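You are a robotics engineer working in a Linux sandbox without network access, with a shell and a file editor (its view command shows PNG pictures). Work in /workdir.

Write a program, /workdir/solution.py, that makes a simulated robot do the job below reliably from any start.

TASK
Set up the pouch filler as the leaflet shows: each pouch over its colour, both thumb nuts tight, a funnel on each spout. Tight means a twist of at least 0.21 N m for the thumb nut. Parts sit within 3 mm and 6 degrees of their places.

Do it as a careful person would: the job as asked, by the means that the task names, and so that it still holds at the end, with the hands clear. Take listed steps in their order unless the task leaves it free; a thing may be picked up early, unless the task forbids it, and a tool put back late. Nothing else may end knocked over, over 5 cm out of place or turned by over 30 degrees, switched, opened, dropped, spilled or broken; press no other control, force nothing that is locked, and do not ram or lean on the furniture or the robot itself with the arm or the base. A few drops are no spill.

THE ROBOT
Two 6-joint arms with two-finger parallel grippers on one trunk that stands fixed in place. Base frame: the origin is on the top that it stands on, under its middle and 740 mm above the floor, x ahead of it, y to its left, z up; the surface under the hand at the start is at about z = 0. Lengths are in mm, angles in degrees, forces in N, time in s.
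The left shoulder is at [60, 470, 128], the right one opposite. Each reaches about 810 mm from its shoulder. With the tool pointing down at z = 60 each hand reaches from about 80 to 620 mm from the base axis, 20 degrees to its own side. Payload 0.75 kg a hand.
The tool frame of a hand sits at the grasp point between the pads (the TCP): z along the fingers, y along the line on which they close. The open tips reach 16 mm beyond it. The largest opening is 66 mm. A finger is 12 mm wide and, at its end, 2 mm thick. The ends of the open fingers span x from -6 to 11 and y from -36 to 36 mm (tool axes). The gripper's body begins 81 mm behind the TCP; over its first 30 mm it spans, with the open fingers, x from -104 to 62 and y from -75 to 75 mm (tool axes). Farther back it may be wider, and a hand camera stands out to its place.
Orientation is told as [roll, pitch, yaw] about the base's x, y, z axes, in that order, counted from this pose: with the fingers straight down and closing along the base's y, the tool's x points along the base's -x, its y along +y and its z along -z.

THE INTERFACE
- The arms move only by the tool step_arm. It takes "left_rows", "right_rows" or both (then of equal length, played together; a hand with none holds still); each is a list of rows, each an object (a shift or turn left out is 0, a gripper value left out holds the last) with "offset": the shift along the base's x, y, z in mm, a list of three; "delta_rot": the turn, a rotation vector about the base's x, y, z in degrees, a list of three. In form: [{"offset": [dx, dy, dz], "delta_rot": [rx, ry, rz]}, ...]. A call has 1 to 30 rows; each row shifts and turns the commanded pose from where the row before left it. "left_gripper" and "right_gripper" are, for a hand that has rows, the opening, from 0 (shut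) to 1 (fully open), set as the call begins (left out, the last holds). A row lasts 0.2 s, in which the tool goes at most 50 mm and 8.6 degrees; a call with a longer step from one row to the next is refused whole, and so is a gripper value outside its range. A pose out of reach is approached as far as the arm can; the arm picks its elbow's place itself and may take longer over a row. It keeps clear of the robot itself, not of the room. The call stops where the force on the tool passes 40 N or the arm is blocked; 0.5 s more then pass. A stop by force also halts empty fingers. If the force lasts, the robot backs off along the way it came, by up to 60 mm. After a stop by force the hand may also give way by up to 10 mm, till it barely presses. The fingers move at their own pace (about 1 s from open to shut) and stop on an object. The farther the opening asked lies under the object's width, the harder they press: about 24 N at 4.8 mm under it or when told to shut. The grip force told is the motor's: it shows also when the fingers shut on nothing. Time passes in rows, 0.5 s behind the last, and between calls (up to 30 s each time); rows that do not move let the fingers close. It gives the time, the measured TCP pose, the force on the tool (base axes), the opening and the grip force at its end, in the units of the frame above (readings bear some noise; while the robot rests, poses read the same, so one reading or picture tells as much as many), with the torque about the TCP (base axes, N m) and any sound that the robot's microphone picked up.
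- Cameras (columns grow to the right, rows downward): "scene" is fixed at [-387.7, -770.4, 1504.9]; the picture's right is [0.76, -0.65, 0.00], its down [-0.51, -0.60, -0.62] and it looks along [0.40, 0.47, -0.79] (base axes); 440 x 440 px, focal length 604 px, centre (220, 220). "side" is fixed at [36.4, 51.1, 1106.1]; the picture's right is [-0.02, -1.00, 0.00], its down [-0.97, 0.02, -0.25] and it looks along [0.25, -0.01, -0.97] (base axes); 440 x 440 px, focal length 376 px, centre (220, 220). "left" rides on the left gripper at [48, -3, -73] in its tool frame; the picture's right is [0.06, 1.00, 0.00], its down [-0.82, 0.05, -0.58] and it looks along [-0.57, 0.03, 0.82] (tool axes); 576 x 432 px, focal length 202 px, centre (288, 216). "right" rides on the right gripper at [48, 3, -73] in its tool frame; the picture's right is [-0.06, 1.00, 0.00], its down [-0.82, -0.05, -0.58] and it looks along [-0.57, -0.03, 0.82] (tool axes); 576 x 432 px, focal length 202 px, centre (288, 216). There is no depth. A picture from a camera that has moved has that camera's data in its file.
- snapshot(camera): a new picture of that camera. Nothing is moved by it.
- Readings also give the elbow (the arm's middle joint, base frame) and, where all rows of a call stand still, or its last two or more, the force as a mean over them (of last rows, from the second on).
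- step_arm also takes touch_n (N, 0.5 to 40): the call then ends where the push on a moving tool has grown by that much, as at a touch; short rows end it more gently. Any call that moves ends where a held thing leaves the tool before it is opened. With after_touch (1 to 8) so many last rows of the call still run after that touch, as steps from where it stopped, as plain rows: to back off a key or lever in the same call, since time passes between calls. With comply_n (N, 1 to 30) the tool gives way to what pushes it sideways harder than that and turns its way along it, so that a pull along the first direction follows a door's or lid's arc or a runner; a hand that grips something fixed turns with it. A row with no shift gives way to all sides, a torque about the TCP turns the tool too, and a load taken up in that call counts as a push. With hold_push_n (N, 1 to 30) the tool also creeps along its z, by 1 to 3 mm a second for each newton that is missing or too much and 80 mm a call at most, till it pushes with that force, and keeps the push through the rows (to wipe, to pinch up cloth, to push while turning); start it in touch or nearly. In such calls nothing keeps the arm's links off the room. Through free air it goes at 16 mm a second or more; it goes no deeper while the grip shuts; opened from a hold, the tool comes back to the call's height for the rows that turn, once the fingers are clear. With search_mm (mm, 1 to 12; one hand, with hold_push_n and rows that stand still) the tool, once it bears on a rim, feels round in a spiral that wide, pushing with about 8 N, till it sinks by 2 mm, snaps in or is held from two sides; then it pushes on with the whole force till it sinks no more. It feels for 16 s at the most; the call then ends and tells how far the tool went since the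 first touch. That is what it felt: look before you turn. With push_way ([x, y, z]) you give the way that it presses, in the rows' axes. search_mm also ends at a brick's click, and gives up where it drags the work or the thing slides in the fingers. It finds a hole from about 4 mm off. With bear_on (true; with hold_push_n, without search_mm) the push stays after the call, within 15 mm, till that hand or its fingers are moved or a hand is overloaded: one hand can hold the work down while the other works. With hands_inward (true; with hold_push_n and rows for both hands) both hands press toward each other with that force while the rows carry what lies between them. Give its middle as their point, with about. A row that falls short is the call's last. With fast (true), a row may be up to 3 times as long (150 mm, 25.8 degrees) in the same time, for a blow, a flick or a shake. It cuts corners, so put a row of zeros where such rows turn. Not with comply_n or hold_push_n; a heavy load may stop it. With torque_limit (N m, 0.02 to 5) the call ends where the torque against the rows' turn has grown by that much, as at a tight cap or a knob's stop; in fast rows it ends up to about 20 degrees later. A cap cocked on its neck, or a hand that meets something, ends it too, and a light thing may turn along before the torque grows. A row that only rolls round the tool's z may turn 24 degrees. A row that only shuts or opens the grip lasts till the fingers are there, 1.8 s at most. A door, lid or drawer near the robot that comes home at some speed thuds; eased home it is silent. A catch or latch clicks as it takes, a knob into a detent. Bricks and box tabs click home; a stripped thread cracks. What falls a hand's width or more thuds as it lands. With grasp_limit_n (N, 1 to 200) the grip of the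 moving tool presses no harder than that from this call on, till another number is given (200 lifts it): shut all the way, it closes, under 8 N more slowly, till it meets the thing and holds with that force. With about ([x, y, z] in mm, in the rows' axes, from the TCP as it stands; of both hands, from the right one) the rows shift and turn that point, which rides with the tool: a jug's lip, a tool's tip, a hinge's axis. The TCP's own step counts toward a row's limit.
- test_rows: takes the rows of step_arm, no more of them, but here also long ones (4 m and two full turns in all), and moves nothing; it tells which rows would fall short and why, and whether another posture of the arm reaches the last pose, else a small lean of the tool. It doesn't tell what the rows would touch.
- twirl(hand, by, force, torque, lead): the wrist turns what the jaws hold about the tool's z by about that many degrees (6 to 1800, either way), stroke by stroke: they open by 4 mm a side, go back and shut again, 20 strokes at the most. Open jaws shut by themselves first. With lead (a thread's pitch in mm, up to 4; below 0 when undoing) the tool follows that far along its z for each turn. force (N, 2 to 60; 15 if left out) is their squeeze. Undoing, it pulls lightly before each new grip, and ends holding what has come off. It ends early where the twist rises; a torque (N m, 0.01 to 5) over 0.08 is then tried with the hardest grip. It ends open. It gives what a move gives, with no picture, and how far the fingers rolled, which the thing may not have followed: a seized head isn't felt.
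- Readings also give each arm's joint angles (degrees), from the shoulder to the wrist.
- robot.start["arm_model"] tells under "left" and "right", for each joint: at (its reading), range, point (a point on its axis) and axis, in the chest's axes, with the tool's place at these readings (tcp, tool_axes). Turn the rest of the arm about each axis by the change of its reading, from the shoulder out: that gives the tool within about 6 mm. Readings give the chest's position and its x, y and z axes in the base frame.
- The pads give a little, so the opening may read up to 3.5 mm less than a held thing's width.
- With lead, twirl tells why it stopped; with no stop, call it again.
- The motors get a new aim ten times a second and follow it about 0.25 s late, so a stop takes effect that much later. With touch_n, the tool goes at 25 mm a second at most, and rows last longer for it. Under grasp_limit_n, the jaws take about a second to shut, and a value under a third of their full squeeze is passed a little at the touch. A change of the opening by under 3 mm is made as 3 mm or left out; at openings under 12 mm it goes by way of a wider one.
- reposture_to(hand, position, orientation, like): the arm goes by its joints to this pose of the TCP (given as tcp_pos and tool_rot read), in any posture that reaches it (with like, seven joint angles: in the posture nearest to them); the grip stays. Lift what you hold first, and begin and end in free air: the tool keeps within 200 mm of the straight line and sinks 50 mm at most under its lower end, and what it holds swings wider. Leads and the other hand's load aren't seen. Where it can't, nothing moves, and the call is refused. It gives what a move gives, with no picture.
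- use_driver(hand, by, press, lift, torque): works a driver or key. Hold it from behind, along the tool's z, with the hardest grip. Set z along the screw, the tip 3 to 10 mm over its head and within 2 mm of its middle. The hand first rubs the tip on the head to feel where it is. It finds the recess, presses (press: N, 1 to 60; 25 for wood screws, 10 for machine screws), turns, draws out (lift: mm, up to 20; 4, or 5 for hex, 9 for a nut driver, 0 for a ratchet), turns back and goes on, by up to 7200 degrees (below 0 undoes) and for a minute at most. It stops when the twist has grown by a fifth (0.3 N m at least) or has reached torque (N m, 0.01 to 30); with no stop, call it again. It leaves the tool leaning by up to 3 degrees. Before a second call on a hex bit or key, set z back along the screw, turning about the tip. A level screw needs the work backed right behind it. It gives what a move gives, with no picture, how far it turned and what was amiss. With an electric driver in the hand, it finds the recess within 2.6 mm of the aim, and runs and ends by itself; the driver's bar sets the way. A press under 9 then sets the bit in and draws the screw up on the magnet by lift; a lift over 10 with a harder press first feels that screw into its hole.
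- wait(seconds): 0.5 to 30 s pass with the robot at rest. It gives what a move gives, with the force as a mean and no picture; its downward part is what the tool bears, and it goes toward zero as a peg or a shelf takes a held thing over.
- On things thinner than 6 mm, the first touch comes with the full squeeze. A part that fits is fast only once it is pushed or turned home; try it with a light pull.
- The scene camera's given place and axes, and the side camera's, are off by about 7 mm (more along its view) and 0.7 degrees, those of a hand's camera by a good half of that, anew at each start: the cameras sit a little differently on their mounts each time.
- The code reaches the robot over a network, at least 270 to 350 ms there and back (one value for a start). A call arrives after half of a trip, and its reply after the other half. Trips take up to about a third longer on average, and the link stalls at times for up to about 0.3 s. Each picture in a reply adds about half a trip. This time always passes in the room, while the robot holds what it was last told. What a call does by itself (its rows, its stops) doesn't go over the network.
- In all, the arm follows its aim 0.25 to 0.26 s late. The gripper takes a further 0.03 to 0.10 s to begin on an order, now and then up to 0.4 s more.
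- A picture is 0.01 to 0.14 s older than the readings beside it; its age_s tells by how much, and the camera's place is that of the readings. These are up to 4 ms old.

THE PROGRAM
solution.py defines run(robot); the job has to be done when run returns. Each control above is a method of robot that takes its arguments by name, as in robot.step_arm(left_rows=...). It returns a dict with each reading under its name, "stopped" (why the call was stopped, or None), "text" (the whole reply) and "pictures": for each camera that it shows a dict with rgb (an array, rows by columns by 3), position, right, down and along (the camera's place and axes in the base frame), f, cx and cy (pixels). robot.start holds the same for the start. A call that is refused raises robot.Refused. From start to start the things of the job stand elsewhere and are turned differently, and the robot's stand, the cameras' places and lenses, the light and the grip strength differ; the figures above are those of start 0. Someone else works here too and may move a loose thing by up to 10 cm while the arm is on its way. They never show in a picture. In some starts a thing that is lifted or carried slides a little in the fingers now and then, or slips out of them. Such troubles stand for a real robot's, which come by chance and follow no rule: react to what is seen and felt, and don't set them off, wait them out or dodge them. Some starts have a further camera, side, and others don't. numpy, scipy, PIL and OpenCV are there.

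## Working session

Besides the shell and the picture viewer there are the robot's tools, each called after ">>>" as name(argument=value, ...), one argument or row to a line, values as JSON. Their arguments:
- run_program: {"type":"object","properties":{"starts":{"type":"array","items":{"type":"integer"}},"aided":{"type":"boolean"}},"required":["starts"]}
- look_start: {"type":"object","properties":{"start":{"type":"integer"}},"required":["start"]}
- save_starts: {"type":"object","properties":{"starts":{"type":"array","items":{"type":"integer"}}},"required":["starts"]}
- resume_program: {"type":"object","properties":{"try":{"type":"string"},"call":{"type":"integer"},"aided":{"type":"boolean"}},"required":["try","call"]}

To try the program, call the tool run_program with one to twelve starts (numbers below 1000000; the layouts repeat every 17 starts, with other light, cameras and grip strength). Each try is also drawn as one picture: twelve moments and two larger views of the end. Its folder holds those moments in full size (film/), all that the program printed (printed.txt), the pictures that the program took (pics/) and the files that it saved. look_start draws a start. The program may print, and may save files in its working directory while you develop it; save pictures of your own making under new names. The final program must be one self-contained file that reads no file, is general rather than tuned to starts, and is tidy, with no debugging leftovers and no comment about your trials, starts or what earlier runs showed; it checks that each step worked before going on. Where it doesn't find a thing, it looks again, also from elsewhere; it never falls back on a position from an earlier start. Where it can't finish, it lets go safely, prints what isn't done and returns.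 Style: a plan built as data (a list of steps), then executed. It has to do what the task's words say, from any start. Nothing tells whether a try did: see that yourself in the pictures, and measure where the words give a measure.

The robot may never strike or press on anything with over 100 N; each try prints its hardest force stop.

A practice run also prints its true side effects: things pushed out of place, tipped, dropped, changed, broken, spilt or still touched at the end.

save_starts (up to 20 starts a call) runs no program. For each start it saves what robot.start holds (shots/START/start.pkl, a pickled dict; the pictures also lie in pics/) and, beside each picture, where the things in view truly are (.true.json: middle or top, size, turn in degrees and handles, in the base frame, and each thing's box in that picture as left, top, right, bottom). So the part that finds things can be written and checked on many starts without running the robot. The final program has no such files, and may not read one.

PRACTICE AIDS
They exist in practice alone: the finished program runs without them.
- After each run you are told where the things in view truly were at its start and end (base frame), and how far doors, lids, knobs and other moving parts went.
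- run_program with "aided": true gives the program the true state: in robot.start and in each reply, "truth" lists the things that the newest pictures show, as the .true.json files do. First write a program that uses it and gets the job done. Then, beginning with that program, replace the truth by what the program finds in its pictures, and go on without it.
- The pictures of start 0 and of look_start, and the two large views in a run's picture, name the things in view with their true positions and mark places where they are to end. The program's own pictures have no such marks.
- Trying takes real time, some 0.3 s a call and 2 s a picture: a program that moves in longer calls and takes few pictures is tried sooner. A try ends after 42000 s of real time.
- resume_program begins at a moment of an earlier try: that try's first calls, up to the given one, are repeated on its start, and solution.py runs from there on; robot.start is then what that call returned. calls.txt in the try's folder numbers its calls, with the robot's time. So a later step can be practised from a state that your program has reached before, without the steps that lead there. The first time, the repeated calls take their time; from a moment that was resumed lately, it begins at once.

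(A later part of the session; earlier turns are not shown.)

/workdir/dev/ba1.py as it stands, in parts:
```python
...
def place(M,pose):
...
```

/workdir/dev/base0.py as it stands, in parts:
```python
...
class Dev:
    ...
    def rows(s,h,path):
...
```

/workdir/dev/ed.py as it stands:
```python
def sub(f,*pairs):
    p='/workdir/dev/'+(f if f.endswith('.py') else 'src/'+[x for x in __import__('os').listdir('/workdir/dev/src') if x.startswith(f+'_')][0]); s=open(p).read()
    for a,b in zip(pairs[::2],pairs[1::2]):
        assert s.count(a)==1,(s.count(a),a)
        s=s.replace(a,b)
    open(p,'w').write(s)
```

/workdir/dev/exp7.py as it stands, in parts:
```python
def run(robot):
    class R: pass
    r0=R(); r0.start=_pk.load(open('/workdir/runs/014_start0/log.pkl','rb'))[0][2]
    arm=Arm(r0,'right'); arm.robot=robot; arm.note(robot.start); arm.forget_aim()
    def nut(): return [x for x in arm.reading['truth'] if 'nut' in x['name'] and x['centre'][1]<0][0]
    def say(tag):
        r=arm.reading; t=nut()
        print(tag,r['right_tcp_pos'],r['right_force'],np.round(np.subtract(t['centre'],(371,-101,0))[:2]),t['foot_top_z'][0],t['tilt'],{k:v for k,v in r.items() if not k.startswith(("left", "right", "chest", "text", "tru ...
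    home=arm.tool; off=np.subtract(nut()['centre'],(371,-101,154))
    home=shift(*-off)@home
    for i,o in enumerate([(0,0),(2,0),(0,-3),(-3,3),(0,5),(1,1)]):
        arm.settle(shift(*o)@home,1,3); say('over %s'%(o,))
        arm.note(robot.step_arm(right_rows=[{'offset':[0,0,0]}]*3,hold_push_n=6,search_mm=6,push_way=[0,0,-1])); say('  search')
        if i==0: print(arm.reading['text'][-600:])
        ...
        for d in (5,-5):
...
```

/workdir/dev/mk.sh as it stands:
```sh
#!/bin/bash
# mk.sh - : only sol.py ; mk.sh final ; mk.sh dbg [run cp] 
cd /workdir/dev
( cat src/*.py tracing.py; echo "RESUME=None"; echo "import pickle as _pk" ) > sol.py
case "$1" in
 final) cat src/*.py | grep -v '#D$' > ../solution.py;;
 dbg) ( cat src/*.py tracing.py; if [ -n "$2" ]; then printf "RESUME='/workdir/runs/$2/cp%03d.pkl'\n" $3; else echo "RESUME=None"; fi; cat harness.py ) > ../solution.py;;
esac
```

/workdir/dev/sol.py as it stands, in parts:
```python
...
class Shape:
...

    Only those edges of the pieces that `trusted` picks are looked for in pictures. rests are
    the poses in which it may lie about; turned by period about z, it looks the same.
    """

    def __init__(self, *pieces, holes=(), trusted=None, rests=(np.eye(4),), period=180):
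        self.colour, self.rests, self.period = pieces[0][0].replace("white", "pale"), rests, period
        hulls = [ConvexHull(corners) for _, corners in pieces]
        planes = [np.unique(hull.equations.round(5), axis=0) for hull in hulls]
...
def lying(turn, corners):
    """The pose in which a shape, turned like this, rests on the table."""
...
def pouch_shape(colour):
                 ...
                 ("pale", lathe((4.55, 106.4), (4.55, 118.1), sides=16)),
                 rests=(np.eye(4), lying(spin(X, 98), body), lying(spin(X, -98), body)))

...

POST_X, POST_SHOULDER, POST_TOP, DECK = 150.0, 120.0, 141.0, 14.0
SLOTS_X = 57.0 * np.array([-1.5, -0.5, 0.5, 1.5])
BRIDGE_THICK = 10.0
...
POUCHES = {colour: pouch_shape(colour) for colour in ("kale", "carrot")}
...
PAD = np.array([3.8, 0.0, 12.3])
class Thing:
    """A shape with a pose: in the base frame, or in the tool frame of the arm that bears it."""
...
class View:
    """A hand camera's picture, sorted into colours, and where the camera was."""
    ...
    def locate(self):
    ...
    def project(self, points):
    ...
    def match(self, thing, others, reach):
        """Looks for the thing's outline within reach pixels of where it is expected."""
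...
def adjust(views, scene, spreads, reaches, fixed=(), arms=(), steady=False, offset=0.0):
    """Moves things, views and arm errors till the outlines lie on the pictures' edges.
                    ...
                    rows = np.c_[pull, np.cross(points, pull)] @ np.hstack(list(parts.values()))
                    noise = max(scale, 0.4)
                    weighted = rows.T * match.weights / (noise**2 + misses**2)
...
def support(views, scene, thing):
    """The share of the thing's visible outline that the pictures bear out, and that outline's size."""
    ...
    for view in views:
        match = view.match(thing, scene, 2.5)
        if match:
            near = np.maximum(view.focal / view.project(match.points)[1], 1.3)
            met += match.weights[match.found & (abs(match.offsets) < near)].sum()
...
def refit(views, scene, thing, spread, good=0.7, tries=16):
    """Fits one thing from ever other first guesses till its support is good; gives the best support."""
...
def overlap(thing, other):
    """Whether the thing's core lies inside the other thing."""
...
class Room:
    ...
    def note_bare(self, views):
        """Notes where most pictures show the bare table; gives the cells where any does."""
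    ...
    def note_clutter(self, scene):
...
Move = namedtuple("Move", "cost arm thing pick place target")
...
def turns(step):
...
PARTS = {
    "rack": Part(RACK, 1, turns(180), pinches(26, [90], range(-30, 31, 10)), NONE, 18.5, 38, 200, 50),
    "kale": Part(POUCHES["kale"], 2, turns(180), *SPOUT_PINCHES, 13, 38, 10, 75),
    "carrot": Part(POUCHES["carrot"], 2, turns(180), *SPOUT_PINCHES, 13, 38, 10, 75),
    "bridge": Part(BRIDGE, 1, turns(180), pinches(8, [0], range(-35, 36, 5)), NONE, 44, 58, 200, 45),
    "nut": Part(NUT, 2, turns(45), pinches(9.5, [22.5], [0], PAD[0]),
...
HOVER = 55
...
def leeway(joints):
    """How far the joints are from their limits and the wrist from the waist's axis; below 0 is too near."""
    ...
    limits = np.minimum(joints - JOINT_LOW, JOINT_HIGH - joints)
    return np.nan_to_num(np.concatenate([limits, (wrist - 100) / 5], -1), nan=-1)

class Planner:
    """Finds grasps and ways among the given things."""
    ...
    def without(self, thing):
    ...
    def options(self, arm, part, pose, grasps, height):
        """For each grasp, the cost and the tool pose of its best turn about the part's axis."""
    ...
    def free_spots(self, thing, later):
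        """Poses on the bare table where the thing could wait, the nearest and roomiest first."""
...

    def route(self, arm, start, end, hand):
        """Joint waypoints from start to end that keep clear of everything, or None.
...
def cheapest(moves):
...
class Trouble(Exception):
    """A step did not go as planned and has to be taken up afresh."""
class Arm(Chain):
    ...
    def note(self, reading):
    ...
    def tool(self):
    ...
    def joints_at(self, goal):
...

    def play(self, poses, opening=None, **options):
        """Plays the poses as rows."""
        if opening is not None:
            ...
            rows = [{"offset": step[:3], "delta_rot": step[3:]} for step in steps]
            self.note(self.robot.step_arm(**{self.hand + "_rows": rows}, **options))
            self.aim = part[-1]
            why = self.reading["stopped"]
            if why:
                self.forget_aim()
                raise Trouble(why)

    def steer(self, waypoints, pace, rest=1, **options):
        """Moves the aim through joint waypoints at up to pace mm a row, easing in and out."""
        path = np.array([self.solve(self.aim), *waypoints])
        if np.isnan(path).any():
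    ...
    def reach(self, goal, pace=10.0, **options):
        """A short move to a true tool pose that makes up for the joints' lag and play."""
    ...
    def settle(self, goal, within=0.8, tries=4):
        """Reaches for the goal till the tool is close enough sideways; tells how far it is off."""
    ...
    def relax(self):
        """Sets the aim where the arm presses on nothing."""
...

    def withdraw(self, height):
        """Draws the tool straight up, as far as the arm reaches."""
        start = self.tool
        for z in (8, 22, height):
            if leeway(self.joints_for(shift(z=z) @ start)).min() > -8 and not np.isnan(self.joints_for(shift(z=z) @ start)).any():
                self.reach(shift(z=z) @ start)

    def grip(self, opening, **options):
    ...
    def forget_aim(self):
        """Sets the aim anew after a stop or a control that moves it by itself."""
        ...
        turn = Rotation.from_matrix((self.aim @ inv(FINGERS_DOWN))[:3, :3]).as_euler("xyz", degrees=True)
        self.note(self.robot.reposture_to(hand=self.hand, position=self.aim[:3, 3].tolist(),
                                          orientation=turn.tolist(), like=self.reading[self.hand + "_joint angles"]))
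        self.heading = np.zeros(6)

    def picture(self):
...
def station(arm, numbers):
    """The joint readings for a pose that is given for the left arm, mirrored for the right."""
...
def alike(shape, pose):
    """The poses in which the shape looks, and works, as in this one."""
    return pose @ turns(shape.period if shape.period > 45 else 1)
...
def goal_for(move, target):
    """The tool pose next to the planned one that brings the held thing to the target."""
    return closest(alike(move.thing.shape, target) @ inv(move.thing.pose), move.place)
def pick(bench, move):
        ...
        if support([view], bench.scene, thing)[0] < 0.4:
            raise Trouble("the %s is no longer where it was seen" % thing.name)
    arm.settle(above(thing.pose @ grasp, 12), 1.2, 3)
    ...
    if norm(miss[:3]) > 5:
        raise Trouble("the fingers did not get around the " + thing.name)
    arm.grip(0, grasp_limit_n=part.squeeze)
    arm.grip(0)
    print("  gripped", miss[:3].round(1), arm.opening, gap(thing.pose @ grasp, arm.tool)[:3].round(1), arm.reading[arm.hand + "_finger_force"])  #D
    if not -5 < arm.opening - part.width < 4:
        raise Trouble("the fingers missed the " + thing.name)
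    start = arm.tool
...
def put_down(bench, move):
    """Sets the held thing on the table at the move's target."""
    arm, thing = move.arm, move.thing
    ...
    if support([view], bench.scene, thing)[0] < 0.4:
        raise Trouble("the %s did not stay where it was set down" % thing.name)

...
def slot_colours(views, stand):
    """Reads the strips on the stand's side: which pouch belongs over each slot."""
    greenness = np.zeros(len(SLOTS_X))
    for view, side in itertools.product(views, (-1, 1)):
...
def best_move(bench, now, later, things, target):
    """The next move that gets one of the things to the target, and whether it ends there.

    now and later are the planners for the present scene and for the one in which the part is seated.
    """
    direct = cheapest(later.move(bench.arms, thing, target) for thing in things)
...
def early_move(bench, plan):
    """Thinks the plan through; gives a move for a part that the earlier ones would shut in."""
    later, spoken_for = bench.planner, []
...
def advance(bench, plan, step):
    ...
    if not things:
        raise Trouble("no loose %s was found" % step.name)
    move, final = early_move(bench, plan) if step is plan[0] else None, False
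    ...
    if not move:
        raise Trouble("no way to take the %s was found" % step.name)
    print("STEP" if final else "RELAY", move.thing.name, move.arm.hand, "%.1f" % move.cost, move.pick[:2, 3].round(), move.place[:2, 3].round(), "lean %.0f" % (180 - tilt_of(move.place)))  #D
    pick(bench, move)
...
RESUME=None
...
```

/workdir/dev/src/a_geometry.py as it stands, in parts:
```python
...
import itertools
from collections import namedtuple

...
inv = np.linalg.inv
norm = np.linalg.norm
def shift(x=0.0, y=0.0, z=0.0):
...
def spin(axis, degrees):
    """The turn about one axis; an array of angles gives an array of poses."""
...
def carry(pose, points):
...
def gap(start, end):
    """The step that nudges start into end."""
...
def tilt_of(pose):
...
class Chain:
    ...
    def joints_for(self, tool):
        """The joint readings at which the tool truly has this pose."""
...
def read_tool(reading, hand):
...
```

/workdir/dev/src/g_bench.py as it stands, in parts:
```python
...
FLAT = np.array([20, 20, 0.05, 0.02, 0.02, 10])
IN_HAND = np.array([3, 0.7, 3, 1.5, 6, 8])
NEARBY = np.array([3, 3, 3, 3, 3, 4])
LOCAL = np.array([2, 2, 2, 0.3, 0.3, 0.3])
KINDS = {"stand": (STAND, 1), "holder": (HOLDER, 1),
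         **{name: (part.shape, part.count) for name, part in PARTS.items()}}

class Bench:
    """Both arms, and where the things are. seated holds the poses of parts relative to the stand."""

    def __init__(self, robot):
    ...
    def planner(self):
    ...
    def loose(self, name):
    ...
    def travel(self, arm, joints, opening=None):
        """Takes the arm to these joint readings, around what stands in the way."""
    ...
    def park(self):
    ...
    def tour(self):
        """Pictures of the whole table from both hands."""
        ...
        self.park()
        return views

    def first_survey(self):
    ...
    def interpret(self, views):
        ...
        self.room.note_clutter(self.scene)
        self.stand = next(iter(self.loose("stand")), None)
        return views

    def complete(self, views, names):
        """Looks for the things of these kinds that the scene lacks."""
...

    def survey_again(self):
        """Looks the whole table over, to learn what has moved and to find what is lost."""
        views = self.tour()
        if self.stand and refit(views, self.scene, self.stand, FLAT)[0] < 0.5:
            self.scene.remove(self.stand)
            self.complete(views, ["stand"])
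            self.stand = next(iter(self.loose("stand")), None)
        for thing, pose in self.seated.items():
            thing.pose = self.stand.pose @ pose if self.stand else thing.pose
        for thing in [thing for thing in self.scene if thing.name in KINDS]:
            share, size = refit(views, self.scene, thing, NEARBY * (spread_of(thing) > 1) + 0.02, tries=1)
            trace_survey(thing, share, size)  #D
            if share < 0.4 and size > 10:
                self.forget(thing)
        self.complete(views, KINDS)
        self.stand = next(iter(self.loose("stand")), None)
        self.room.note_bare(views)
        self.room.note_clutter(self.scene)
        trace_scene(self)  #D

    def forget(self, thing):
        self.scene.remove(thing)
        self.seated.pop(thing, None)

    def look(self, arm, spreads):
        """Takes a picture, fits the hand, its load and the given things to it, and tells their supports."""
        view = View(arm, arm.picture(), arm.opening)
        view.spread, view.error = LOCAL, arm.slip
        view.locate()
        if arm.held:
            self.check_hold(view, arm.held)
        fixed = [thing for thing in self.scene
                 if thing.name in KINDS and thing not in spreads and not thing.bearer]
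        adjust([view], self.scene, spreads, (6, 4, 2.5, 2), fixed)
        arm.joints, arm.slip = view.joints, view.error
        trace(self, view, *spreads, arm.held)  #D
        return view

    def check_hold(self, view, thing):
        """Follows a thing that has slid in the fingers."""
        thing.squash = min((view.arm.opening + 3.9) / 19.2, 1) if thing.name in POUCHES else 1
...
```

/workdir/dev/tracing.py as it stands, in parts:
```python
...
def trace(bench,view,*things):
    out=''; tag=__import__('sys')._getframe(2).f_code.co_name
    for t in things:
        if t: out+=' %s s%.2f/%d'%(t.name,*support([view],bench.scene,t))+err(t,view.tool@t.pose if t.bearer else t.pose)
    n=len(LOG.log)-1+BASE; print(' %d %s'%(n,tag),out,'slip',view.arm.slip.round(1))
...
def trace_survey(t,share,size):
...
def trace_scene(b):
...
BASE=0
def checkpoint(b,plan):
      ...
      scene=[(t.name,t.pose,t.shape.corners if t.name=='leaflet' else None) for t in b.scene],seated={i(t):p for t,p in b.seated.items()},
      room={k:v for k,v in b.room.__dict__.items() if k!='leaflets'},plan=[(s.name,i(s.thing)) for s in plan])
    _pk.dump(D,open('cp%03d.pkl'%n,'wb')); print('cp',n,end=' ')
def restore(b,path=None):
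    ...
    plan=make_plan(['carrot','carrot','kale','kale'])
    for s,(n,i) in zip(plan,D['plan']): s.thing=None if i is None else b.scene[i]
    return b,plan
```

View /workdir/v/a.png

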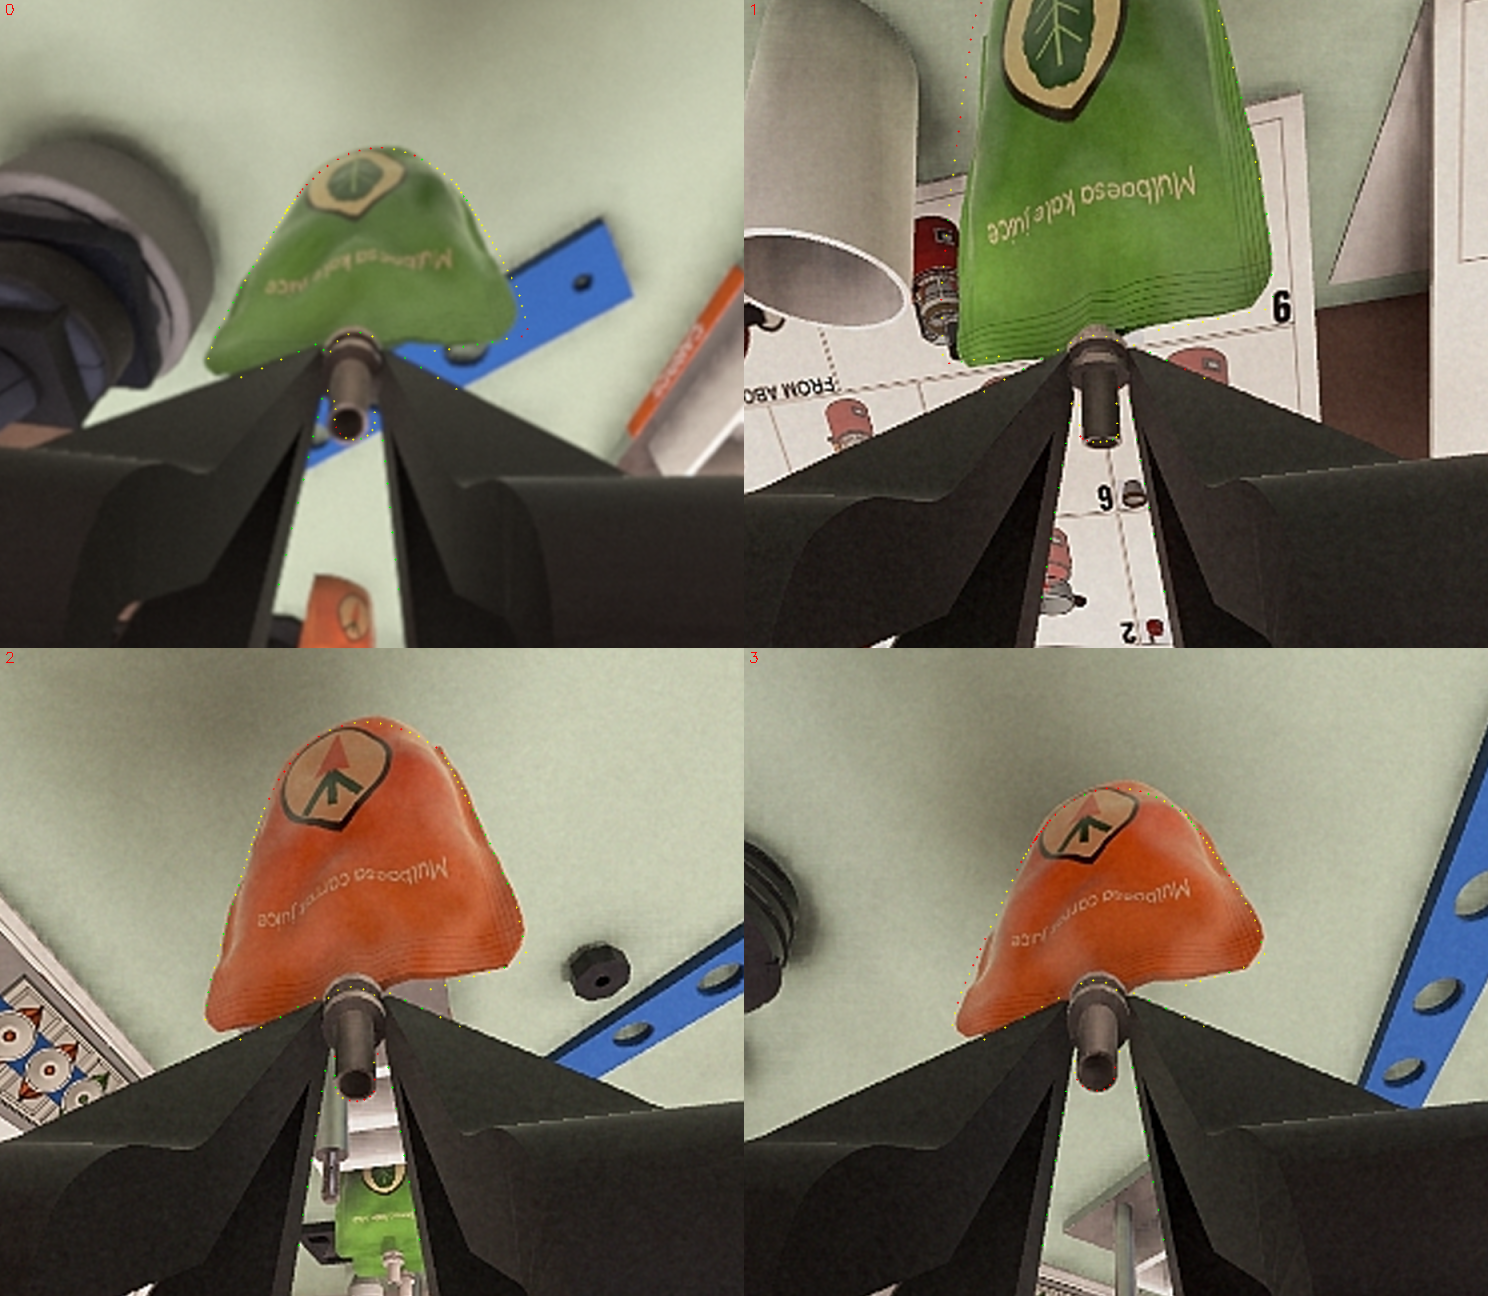

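```bash
cd /workdir/dev; cp -r src /tmp/src_014; python3 - <<'E'
from ed import sub
sub('b','''    Only those edges of the pieces that `trusted` picks are looked for in pictures. rests are
    the poses in which it may lie about; turned by period about z, it looks the same.
    """

    def __init__(self, *pieces, holes=(), trusted=None, rests=(np.eye(4),), period=180):
        self.colour, self.rests, self.period = pieces[0][0].replace("white", "pale"), rests, period
''','''    Only those edges of the pieces that `trusted` picks are looked for in pictures; the real
    outline is within rough of them. rests are the poses in which it may lie about. Turned
    by period about z, it looks the same.
    """

    def __init__(self, *pieces, holes=(), trusted=None, rests=(np.eye(4),), period=180, rough=1.0):
        self.colour, self.rests = pieces[0][0].replace("white", "pale"), rests
        self.period, self.rough = period, rough
''',
'''lying(spin(X, -98), body)))''','''lying(spin(X, -98), body)), rough=2.2)''',
'150.0, 120.0, 141.0, 14.0','150.0, 119.3, 141.0, 14.0')
sub('c','noise = max(scale, 0.4)','noise = max(scale, 0.4 * thing.shape.rough)',
'''        match = view.match(thing, scene, 2.5)
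        if match:
            near = np.maximum(view.focal / view.project(match.points)[1], 1.3)''','''        match = view.match(thing, scene, 1.5 + thing.shape.rough)
        if match:
            near = np.maximum(thing.shape.rough * view.focal / view.project(match.points)[1], 1.3)''')
sub('f','''    def play(self, poses, opening=None, **options):
        """Plays the poses as rows."""''','''    def call(self, control, **arguments):
        try:
            self.note(control(**arguments))
        except self.robot.Refused as refusal:
            raise Trouble(str(refusal)) from None

    def play(self, poses, opening=None, **options):
        """Plays the poses as rows; tells whether a torque_limit ended them."""''',
'''            self.note(self.robot.step_arm(**{self.hand + "_rows": rows}, **options))
''','''            self.call(self.robot.step_arm, **{self.hand + "_rows": rows}, **options)
''','''                self.forget_aim()
                raise Trouble(why)
''','''                self.forget_aim()
                if "torque_limit" in options and "torque" in why:
                    return True
                raise Trouble(why)
        return False
''',
'''    def withdraw(self, height):
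        """Draws the tool straight up, as far as the arm reaches."""
        start = self.tool
        for z in (8, 22, height):
            if leeway(self.joints_for(shift(z=z) @ start)).min() > -8 and not np.isnan(self.joints_for(shift(z=z) @ start)).any():
                self.reach(shift(z=z) @ start)
''','''    def rise(self, *heights):
        """Draws the tool straight up by way of these heights, as far as the arm reaches."""
        for goal in [shift(z=height) @ self.tool for height in heights]:
            if leeway(self.joints_for(goal)).min() > -8:
                self.reach(goal)

    def press(self, force, **options):
        """Lowers the tool till it bears with this force, then takes the force off."""
        self.call(self.robot.step_arm, **{self.hand + "_rows": [{"offset": [0, 0, 0]}] * 8},
                  hold_push_n=force, push_way=[0, 0, -1], **options)
        self.forget_aim()

    def roll(self, degrees, pace, **options):
        """Turns the last joint alone; above 0 is the way that a screw goes in."""
        angles = np.linspace(0, degrees, int(np.ceil(abs(degrees) / pace)) + 1)[1:]
        return self.play(list(self.aim @ spin(Z, angles)), **options)

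    @property
    def rolled(self):
        return self.joints[5] * self.signs[5]

    @property
    def twist(self):
        """The torque with which the hand turns a screw in, in N m."""
        return -read_tool(self.reading, self.hand)[:3, 2] @ self.reading[self.hand + "_wrist_torque"]
''',
'''        self.note(self.robot.reposture_to(hand=self.hand, position=self.aim[:3, 3].tolist(),
                                          orientation=turn.tolist(), like=self.reading[self.hand + "_joint angles"]))
''','''        self.call(self.robot.reposture_to, hand=self.hand, position=self.aim[:3, 3].tolist(),
                  orientation=turn.tolist(), like=self.reading[self.hand + "_joint angles"])
''')
sub('e','(wrist - 100) / 5], -1), nan=-1)','(wrist - 100) / 5], -1), nan=-99)',
'''    def route(self, arm''','''    def set_aside(self, arm, later):
        """A move that puts the held thing on the table, near the hand."""
        thing, part = arm.held, PARTS[arm.held.name]
        spots = self.free_spots(Thing(thing.name, thing.shape, arm.tool @ thing.pose), later)[:400]
        for spot in spots:
            costs, places = self.options(arm, part, spot, inv(thing.pose)[None], 40)
            if costs[0] < 4:
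                return Move(costs[0], arm, thing, None, places[0], spot)
        raise Trouble("no place to set the %s down was found" % thing.name)

    def route(self, arm''')
s=open('src/g_bench.py').read()
a=s.index('    def survey_again'); 
s=s[:a]+'''    def survey_again(self):
        """Looks the whole table over, to learn what has moved and to find what is lost."""
        views = self.tour()
        if self.stand and refit(views, self.scene, self.stand, FLAT)[0] < 0.4:
            self.scene.remove(self.stand)
        self.complete(views, ["stand"])
        self.note_stand()
        for thing in [thing for thing in self.scene if thing.name in KINDS and thing is not self.stand]:
            if thing not in self.seated:
                refit(views, self.scene, thing, doubt_of(thing), tries=1)
            share, size = support(views, self.scene, thing)
            trace_survey(thing, share, size)  #D
            if share < (0.2 if thing in self.seated else 0.45) and size > 10:
                self.forget(thing)
        self.complete(views, KINDS)
        self.room.note_bare(views)
        self.room.note_clutter(self.scene)
        trace_scene(self)  #D

    def note_stand(self):
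        """Lets the stand's x axis point to the robot's left, and the seated parts follow it."""
        self.stand = next(iter(self.loose("stand")), None)
        if not self.stand:
            raise Trouble("the stand was not found")
        if self.stand.pose[1, 0] < 0:
            self.stand.pose = self.stand.pose @ spin(Z, 180)
        for thing, pose in self.seated.items():
            thing.pose = self.stand.pose @ pose

    def forget(self, thing):
        self.scene.remove(thing)
        self.seated.pop(thing, None)

    def look(self, arm, thing=None, spread=None):
        """Takes a picture and fits the hand's pose to it, with its load or with the given thing."""
        view = View(arm, arm.picture(), arm.opening)
        view.spread, view.error = LOCAL, arm.slip
        view.locate()
        if arm.held:
            self.check_hold(view, arm.held)
        fixed = [other for other in self.scene if other.name in KINDS and other is not thing and not other.bearer]
        spreads, guess = {thing: spread} if thing else {}, thing and thing.pose
        adjust([view], self.scene, spreads, (6, 4, 2.5, 2), fixed)
        if thing and support([view], self.scene, thing)[0] < 0.7:
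            thing.pose = guess
            refit([view], self.scene, thing, spread, tries=8)
        arm.joints, arm.slip = view.joints, view.error
        trace(self, view, thing, arm.held)  #D
        return view

    def confirm(self, view, things, complaint):
        """Raises Trouble unless the picture bears out these things' poses."""
        shares, sizes = np.transpose([support([view], self.scene, thing) for thing in things])
        if shares @ sizes < 0.42 * sizes.sum():
            raise Trouble(complaint)

    def check_hold(self, view, thing):
        """Follows a thing that has slid in the fingers."""
        thing.squash = min((view.arm.opening + 3.9) / 19.2, 1) if thing.name in POUCHES else 1
        before, kept = thing.pose, support([view], self.scene, thing)[0]
        if kept < (0.6 if thing.name in POUCHES else view.arm.hold - 0.15):
            share, size = refit([view], self.scene, thing, IN_HAND, min(view.arm.hold - 0.1, 0.75))
            if share < kept + 0.15 or size < 8:
                thing.pose = before
            view.arm.hold = min(view.arm.hold, max(share, kept, 0.7))
            print("   refit %.2f>%.2f" % (kept, share), thing.error.round(1) if thing.pose is not before else "kept")  #D
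'''
s=s.replace('''NEARBY = np.array([3, 3, 3, 3, 3, 4])
''','''STANDING = np.array([6, 6, 0.6, 0.02, 0.02, 5])
LYING = np.array([6, 6, 1.5, 5, 5, 5])
IN_SEAT = np.array([0.8, 0.8, 3, 3, 3, 0.5])
''').replace('''

class Bench:''','''

def doubt_of(thing):
    """How far a thing that has been seen may be off."""
    return STANDING if tilt_of(thing.pose) < 1 else LYING


class Bench:''').replace('''        self.stand = next(iter(self.loose("stand")), None)
        return views
''','''        return views
''')
open('src/g_bench.py','w').write(s)
E
cat > src/h_skills.py <<'E'


# --------------------------------------------------------------- picking and placing

def above(pose, height):
    return shift(z=height) @ pose


def alike(shape, pose):
    """The poses in which the shape looks, and works, as in this one."""
    return pose @ turns(shape.period if shape.period > 45 else 1)


def closest(poses, pose):
    return poses[(poses[:, :3, :3] * pose[:3, :3]).sum((1, 2)).argmax()]


def goal_for(move, target):
    """The tool pose next to the planned one that brings the held thing to the target."""
    return closest(alike(move.thing.shape, target) @ inv(move.thing.pose), move.place)


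def approach(bench, move):
    """Brings the open fingers around the move's thing, checking on the way that it is still there."""
    arm, thing = move.arm, move.thing
    grasp = inv(thing.pose) @ move.pick
    bench.travel(arm, arm.joints_at(above(move.pick, HOVER)), PARTS[thing.name].opening)
    for height, within in (HOVER, 2.5), (27, 2), (15, 1.2):
        arm.settle(above(thing.pose @ grasp, height), within, 2)
        bench.confirm(bench.look(arm, thing, doubt_of(thing)), [thing],
                      "the %s is no longer where it was seen" % thing.name)
    arm.reach(above(thing.pose @ grasp, 6))
    if norm(arm.settle(thing.pose @ grasp, 1, 3)[:3]) > 5:
        raise Trouble("the fingers did not get around the " + thing.name)
    return grasp


def clasp(arm, name):
    arm.grip(0, grasp_limit_n=PARTS[name].squeeze)
    arm.grip(0)
    if not -5 < arm.opening - PARTS[name].width < 4:
        raise Trouble("the fingers missed the " + name)


def pick(bench, move):
    arm, thing = move.arm, move.thing
    grasp = approach(bench, move)
    clasp(arm, thing.name)
    print("  gripped", arm.opening, gap(thing.pose @ grasp, arm.tool)[:3].round(1), arm.reading[arm.hand + "_finger_force"])  #D
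    thing.pose, thing.bearer = inv(arm.tool) @ thing.pose, arm
    thing.pose = shift(y=-(thing.pose @ grasp @ shift(*PAD))[Y, 3]) @ thing.pose
    arm.held, arm.hold = thing, 2
    arm.rise(15, HOVER)
    bench.look(arm)


def let_go(arm, name):
    """Opens the hand without pressing on anything, and draws it up a little."""
    arm.relax()
    if arm.held:
        arm.held.pose, arm.held.bearer, arm.held = arm.tool @ arm.held.pose, None, None
    arm.grip(min(PARTS[name].width + 14, 66))
    arm.rise(8, 17, 28)


def put_down(bench, move):
    """Sets the held thing on the table at the move's target."""
    arm, thing = move.arm, move.thing
    bench.travel(arm, arm.joints_at(above(goal_for(move, move.target), 40)))
    bench.look(arm)
    for height in (20, 9, 2):
        arm.reach(above(goal_for(move, move.target), height))
    arm.press(3)
    let_go(arm, thing.name)
    thing.pose = closest(alike(thing.shape, move.target), thing.pose)
    bench.confirm(bench.look(arm, thing, doubt_of(thing)), [thing],
                  "the %s did not stay where it was set down" % thing.name)
    arm.rise(HOVER - 28)


def is_caught(arm):
    """Whether the held part stays put when the hand tries to shift it sideways."""
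    start = arm.tool
    moved = []
    for step in (4, -4):
        arm.reach(shift(y=step) @ start)
        moved.append(arm.tool[Y, 3])
    arm.relax()
    return moved[0] - moved[1] < 3


def insert(arm, goal, depth):
    """Lowers the held part into a seat whose mouth is depth above the goal; tells whether it went in."""
    def say(tag):  #D
        print("    " + tag, gap(goal, arm.tool)[:3].round(1), end="")  #D
    arm.settle(above(goal, depth + 5), 0.8, 4)
    say("over")  #D
    for height in np.linspace(depth, 3, int(depth / 9) + 2):
        arm.reach(above(goal, height))
        if gap(goal, arm.tool)[Z] > height + 5:
            break
    if arm.held.name in POUCHES and height == 3:
        arm.settle(above(goal, height), 0.8, 3)
    say("z%.0f" % height)  #D
    for search, slack in ({}, 3), ({"search_mm": 6}, 7):
        arm.press(3 if arm.held.name in POUCHES else 6, **search)
        say("search" if search else "press")  #D
        if is_caught(arm) if arm.held.name == "nut" else gap(goal, arm.tool)[Z] < slack:
            print()  #D
            return True
    print()  #D
    return False


def seat(bench, move, depth):
    """Sets the held part into its seat on the stand and lets go of it."""
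    arm, thing, entry = move.arm, move.thing, PARTS[move.thing.name].entry
    bench.travel(arm, arm.joints_at(above(goal_for(move, move.target), entry)))
    for _ in range(3):
        for height in (entry, depth + 12):
            arm.settle(above(goal_for(move, move.target), height), 2, 2)
            view = bench.look(arm)
            bench.confirm(view, [bench.stand, *bench.seated], "the stand is no longer where it was seen")
        if insert(arm, goal_for(move, move.target), depth):
            let_go(arm, thing.name)
            return
        arm.rise(10, 20)
    raise Trouble("the %s did not go into its seat" % thing.name)


def check_seat(bench, arm, thing, target, leniency=0.0):
    """Measures a part that the hand has just left, and notes it as seated if it is."""
    soft_part = thing.name in POUCHES
    target = thing.pose = closest(alike(thing.shape, target), thing.pose)
    view = bench.look(arm, thing, STANDING if soft_part else IN_SEAT * (1, 1, 1, 1, 1, 20**(thing.name == "nut")))
    arm.rise(HOVER - 28)
    miss = gap(target, thing.pose)
    print("  result", miss.round(1))  #D
    if soft_part:
        sits = norm(miss[:2]) < 1.8 + leniency and abs(miss[5]) < 3 + 2 * leniency
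    else:
        sits = abs(miss[Z]) < 3.5 and norm(miss[3:5]) < 4
    if support([view], bench.scene, thing)[0] < 0.45:
        refit([view], bench.scene, thing, np.array([6, 6, 6, 6, 6, 6]))
        bench.confirm(view, [thing], "the %s is not in its seat" % thing.name)
    elif sits:
        thing.pose = thing.pose if soft_part else target
        bench.seated[thing] = inv(bench.stand.pose) @ thing.pose
    return thing in bench.seated


def snug_up(arm, idle):
    """Turns a nut that has met its seat on in small steps; gives the twist that it then has borne."""
    opening, twists = arm.opening, [0.0]
    while len(twists) < 10:
        arm.roll(2, 2)
        twists.append(arm.twist - idle)
        if np.mean(twists[-2:]) > TWIST_AIM or arm.opening > opening + 0.6:
            break
    print("  twists", np.round(twists, 2), "idle %.2f" % idle, arm.opening - opening)  #D
    return np.convolve(twists, [0.5, 0.5]).max()


def screw_down(arm):
    """Turns the nut between the open fingers stroke by stroke till it is tight."""
    idle = []
    for _ in range(14):
        arm.roll(-45 * int((arm.rolled + 166) / 45), 23)
        clasp(arm, "nut")
        if not arm.roll(min(142 - arm.rolled, 270), 9, torque_limit=0.15):
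            idle.append(arm.twist)
        elif snug_up(arm, np.clip(np.median(idle or [0.04]), 0, 0.12)) > TWIST_ENOUGH:
            print("  strokes", len(idle))  #D
            return
        arm.relax()
        arm.grip(PARTS["nut"].opening)
    raise Trouble("the nut did not get tight")


TWIST_AIM, TWIST_ENOUGH = 0.3, 0.24
E
cat > src/i_run.py <<'E'


# ------------------------------------------------------------------------- the plan

class Seat:
    """The step that seats a part at a pose on the stand; the seat's mouth is depth above it."""

    def __init__(self, name, at, depth):
        self.name, self.at, self.depth = name, at, depth
        self.words = "seating the %s at %+.0f mm along the stand" % (name, at[X, 3])
        self.thing, self.rounds = None, 0

    def done(self, bench):
        return self.thing in bench.seated

    def advance(self, bench, plan):
        move, final = next_move(bench, plan, self)
        print("STEP" if final else "RELAY", move.thing.name, move.arm.hand, "%.1f" % move.cost, move.pick[:2, 3].round(), move.place[:2, 3].round(), "lean %.0f" % (180 - tilt_of(move.place)))  #D
        pick(bench, move)
        if not final:
            return put_down(bench, move)
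        seat(bench, move, self.depth)
        if check_seat(bench, move.arm, move.thing, move.target, min(0.35 * self.rounds, 1)):
            self.thing = move.thing
        self.rounds += 1


class Tighten:
    """The step that screws the nut of an earlier step down to a pose on the stand."""

    name = None

    def __init__(self, seating, at):
        self.seating, self.at, self.thing = seating, at, None
        self.words = "tightening the nut at %+.0f mm along the stand" % at[X, 3]

    def done(self, bench):
        return self.thing in bench.seated

    def advance(self, bench, plan):
        nut, target = self.seating.thing, bench.stand.pose @ self.at
        move = bench.planner.move(bench.arms, nut, nut.pose)
        if not move:
            raise Trouble("no way to the nut was found")
        print("TIGHTEN", move.arm.hand)  #D
        nut.pose[Z, 3] = (bench.stand.pose @ bench.seated[nut])[Z, 3]
        approach(bench, move._replace(pick=above(move.pick, target[Z, 3] + 1 - nut.pose[Z, 3])))
        start = move.arm.rolled
        screw_down(move.arm)
        let_go(move.arm, "nut")
        del bench.seated[nut]
        check_seat(bench, move.arm, nut, target)
        bench.seated[nut] = inv(bench.stand.pose) @ nut.pose
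        self.thing = nut


def slot_colours(views, stand):
    """Reads the strips on the stand's side: which pouch belongs over each slot."""
    greenness = np.zeros(len(SLOTS_X))
    for view, side in itertools.product(views, (-1, 1)):
        points = carry(stand.pose, np.array([[(x + dx, 65.5 * side, 7) for dx in (-15, 0, 15)] for x in SLOTS_X]))
        pixels, depth = view.project(points)
        facing = side * (view.camera[:3, 3] - stand.pose[:3, 3]) @ stand.pose[:3, 1] > 100
        shown = facing & (depth > 20) & (pixels > 0).all(-1) & (pixels < view.size).all(-1)
        greenness += (shown * (view.share("kale", pixels) - view.share("carrot", pixels))).sum(1)
    print("greenness", greenness)  #D
    return ["kale" if rank < 2 else "carrot" for rank in np.argsort(np.argsort(-greenness))]


def make_plan(colours):
    """The leaflet's steps, in its order."""
    bridge_top = POST_SHOULDER + BRIDGE_THICK
    plan = [Seat("rack", shift(z=8), 6)]
    plan += [Seat(colour, shift(x, 0, 12) @ spin(Z, 90), 36) for colour in POUCHES
             for x, marked in zip(SLOTS_X[::-1], colours[::-1]) if marked == colour]
    plan.append(Seat("bridge", shift(z=POST_SHOULDER), POST_TOP - POST_SHOULDER))
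    for x in (POST_X, -POST_X):
        plan.append(Seat("nut", shift(x, 0, POST_TOP - 4.6), 4.6))
        plan.append(Tighten(plan[-1], shift(x, 0, bridge_top)))
    return plan + [Seat("funnel", shift(x, 0, bridge_top - 9.5), 11) for x in SLOTS_X]


def best_move(bench, later, things, target):
    """The next move that gets one of the things to the target, and whether it ends there.

    later is the planner for the scene in which the part is to be seated.
    """
    direct = cheapest(later.move(bench.arms, thing, target) for thing in things)
    if direct and direct.cost < 5:
        return direct, True
    relay = cheapest(bench.planner.relay(bench.arms, thing, target, later.without(thing)) for thing in things)
    if direct and not (relay and relay.cost < direct.cost - 1.5):
        return direct, True
    return relay, False


def early_move(bench, plan):
    """Thinks the plan through; gives a move for a part that the earlier ones would shut in."""
    later, spoken_for = bench.planner, []
    for step in plan:
        things = [thing for thing in bench.loose(step.name) if thing not in spoken_for]
        if step.done(bench) or not things:
            continue
        target = bench.stand.pose @ step.at
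        if step.name in ("bridge", "nut"):
            move, final = best_move(bench, later, things, target)
            if move and not final:
                return move
        else:
            move = cheapest(later.move(bench.arms, thing, target) for thing in things)
        thing = move.thing if move else things[0]
        spoken_for.append(thing)
        later = Planner(bench.room, later.without(thing).things + [Thing(thing.name, thing.shape, target)])
    return None


def next_move(bench, plan, step):
    """The next move toward seating the step's part, and whether it ends in the seat."""
    things, target = bench.loose(step.name), bench.stand.pose @ step.at
    if not things:
        raise Trouble("no loose %s was found" % step.name)
    things = [thing for thing in things if overlap(thing, Thing(step.name, thing.shape, target))] or things
    move, final = early_move(bench, plan) if step is plan[0] else None, False
    if not move:
        move, final = best_move(bench, bench.planner, things, target)
    if not move:
        raise Trouble("no way to take the %s was found" % step.name)
    return move, final


def free_hand(bench):
    """Takes the working hand up out of whatever it was doing, and sets its load on the table."""
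    arm = bench.busy
    if not arm:
        return
    if arm.held:
        arm.grip(0)
        if arm.opening < PARTS[arm.held.name].width - 6:
            bench.forget(arm.held)
            arm.held = None
    if not arm.held:
        arm.relax()
        arm.grip(min(arm.opening + 14, 66))
    arm.rise(8, 22, HOVER)
    if arm.held:
        put_down(bench, bench.planner.set_aside(arm, bench.planner))


def execute(bench, plan):
    """Works through the plan; after trouble it looks the table over again and takes the step up afresh."""
    rounds, shaken = Counter(), False
    while True:
        step = next((step for step in plan if not step.done(bench)), None)
        if not shaken: checkpoint(bench, plan)  #D
        rounds[step] += 1
        if step is None or rounds[step] > 10:
            return
        try:
            if shaken:
                free_hand(bench)
                bench.survey_again()
                shaken = False
                if rounds[step] > 5: return  #D
            else:
                step.advance(bench, plan)
        except Trouble as trouble:
            print("Trouble in %s: %s" % (step.words, trouble))
            shaken = True


def run(robot):
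    bench = Bench(robot)
    if RESUME: return execute(*restore(bench))  #D
    views = bench.first_survey()
    bench.note_stand()
    trace_scene(bench)  #D
    plan = make_plan(slot_colours(views, bench.stand))
    execute(bench, plan)
    bench.park()
    for step in plan:
        if not step.done(bench):
            print("Not done:", step.words)
E
sed -i 's/from collections import namedtuple/from collections import Counter, namedtuple/' src/a_geometry.py
python3 - <<'E'
import re
s=open('/workdir/dev/tracing.py').read()
s=s.replace("    for t in things:\n        if t:","    if tag=='seat' or tag=='check_seat': things=(max([bench.stand,*bench.seated],key=lambda t:support([view],bench.scene,t)[1]),)+things\n    for t in things:\n        if t:")
s=s.replace("""    for s,(n,i) in zip(plan,D['plan']):""","""    for s,(n,i) in zip(plan,D['plan']):""")
open('/workdir/dev/tracing.py','w').write(s)
E
./mk.sh dbg; python3 -c "import sol"
```

```text
(no output)
```

```bash
cd /workdir/dev; python3 - <<'E'
from ed import sub
s=open('src/h_skills.py').read()
a=s.index('def check_seat'); b=s.index('def snug_up')
s=s[:a]+'''def sits(bench, arm, thing, target, leniency=0.0):
    """Measures a part that the hand has just left; tells whether it sits at the target.

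    A pouch stands free in its pocket. The other parts are located by their seats once they are down.
    """
    target = thing.pose = closest(alike(thing.shape, target), thing.pose)
    view = bench.look(arm, thing, STANDING if thing.name in POUCHES else ON_STUD if thing.name == "nut" else IN_SEAT)
    arm.rise(HOVER - 28)
    miss = gap(target, thing.pose)
    print("  result", miss.round(1))  #D
    if support([view], bench.scene, thing)[0] < 0.45:
        refit([view], bench.scene, thing, np.full(6, 6.0))
        bench.confirm(view, [thing], "the %s is not in its seat" % thing.name)
        return False
    if thing.name in POUCHES:
        return norm(miss[:2]) < 1.8 + leniency and abs(miss[5]) < 3 + 2 * leniency
    if abs(miss[Z]) > 3.5 or norm(miss[3:5]) > 4:
        return False
    thing.pose = closest(alike(thing.shape, target), thing.pose)
    return True


'''+s[b:]
open('src/h_skills.py','w').write(s)
sub('g','''IN_SEAT = np.array([0.8, 0.8, 3, 3, 3, 0.5])
''','''IN_SEAT = np.array([0.8, 0.8, 3, 3, 3, 0.5])
ON_STUD = np.array([0.5, 0.5, 3, 1, 1, 12])
''','''    def forget(self''','''    def note_seated(self, thing):
        self.seated[thing] = inv(self.stand.pose) @ thing.pose

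    def forget(self''')
sub('i','''        if check_seat(bench, move.arm, move.thing, move.target, min(0.35 * self.rounds, 1)):
            self.thing = move.thing
''','''        if sits(bench, move.arm, move.thing, move.target, min(0.35 * self.rounds, 1)):
            self.thing = move.thing
            bench.note_seated(self.thing)
''','''        start = move.arm.rolled
''','','''        del bench.seated[nut]
        check_seat(bench, move.arm, nut, target)
        bench.seated[nut] = inv(bench.stand.pose) @ nut.pose
        self.thing = nut
''','''        if sits(bench, move.arm, nut, target):
            self.thing = nut
        bench.note_seated(nut)


class Inspect:
    """The step that checks, with each hand's camera, that all seated parts are still there."""

    name, words = None, "checking the finished filler"

    def __init__(self):
        self.checked = None

    def done(self, bench):
        return self.checked == set(bench.seated)

    def advance(self, bench, plan):
        self.checked = set(bench.seated)
        x, y = bench.stand.pose[:2, 3]
        for arm in bench.arms:
            bench.travel(arm, station(arm, (x - 90, y * arm.side + 70, 270, 0, 0, 0)), 66)
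            view = bench.look(arm)
            for thing in bench.seated:
                share, size = support([view], bench.scene, thing)
                print(" %s %.2f/%d" % (thing.name[:3], share, size), end="")  #D
                if share < 0.25 and size > 8:
                    raise Trouble("a %s has left its seat" % thing.name)
''','''    return plan + [Seat("funnel", shift(x, 0, bridge_top - 9.5), 11) for x in SLOTS_X]''',
'''    plan += [Seat("funnel", shift(x, 0, bridge_top - 9.5), 11) for x in SLOTS_X]
    return plan + [Inspect()]''')
s=open('tracing.py').read()
s=s.replace("tag=='check_seat'","tag=='sits'").replace("plan=[(s.name,i(s.thing)) for s in plan]","plan=[(s.name,i(getattr(s,'thing',None))) for s in plan]")
open('tracing.py','w').write(s)
E
cat > harness.py <<'E'


import pickle as _pk, time as _time, traceback as _tb, builtins as _bi
np.set_printoptions(precision=2,suppress=True,linewidth=170)
_OUT=open('out.txt','w')
def print(*a,**k):
    _bi.print(*a,**k,file=_OUT,flush=True)
    if str(a[0] if a else '').startswith(('Trouble','Not done','Traceback','VERDICT')): _bi.print('%d:'%(len(LOG.log)-1+BASE),*a)
class Logged:
    def __init__(s,robot):
        s._r=robot; s.start=robot.start; s.Refused=robot.Refused; s.log=[('start',{},robot.start)]; s.truth={}
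    def __getattr__(s,n):
        f=getattr(s._r,n)
        def g(**k):
            try: r=f(**k)
            except s.Refused as e:
                s.log.append((n,k,str(e))); raise
            s.log.append((n,k,r))
            if r.get('truth'): s.truth=r['truth']
            return r
        return g
def verdict(T):
    st=[t for t in T if 'stand' in t['name']]
    if not st: return ''
    S=shift(*st[0]['centre'][:2],0)@spin(Z,st[0]['yaw']%180); out=[]
    for t in T:
        k=[k for k in ('rack','bridge','pouch','nut','small funnel') if k in t['name']]
        if not k: continue
        k=k[0]; p=carry(inv(S),np.array([t['centre']]))[0]
        xs={'rack':[0],'bridge':[0],'nut':[-150,150]}.get(k,SLOTS_X); x=min(xs,key=lambda x:abs(x-p[0]))
        d=p-(x,0,{'rack':28,'bridge':124,'pouch':72,'nut':139}.get(k,148)); y=(t['yaw']-st[0]['yaw']+90*(k=='pouch')+90)%180-90 if k in('rack','bridge','pouch') else 0
        out.append('%s%.1f%s%s'%(k[-6:][0],norm(d),'y%d'%y if abs(y)>1 else '','t%d'%t['tilt'] if t['tilt']>1 else ''))
    return ' '.join(out)
_run=run
def run(robot):
    r=Logged(robot); globals()['LOG']=r; t0=_time.process_time()
    try: _run(r)
    except Exception: print('Traceback',_tb.format_exc()[-900:])
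    finally: _pk.dump(r.log,open('log.pkl','wb'))
    print('VERDICT',verdict(r.truth),'cpu %.0f'%(_time.process_time()-t0))
E
./mk.sh dbg; python3 -c "import sol"
```

```text
(no output)
```

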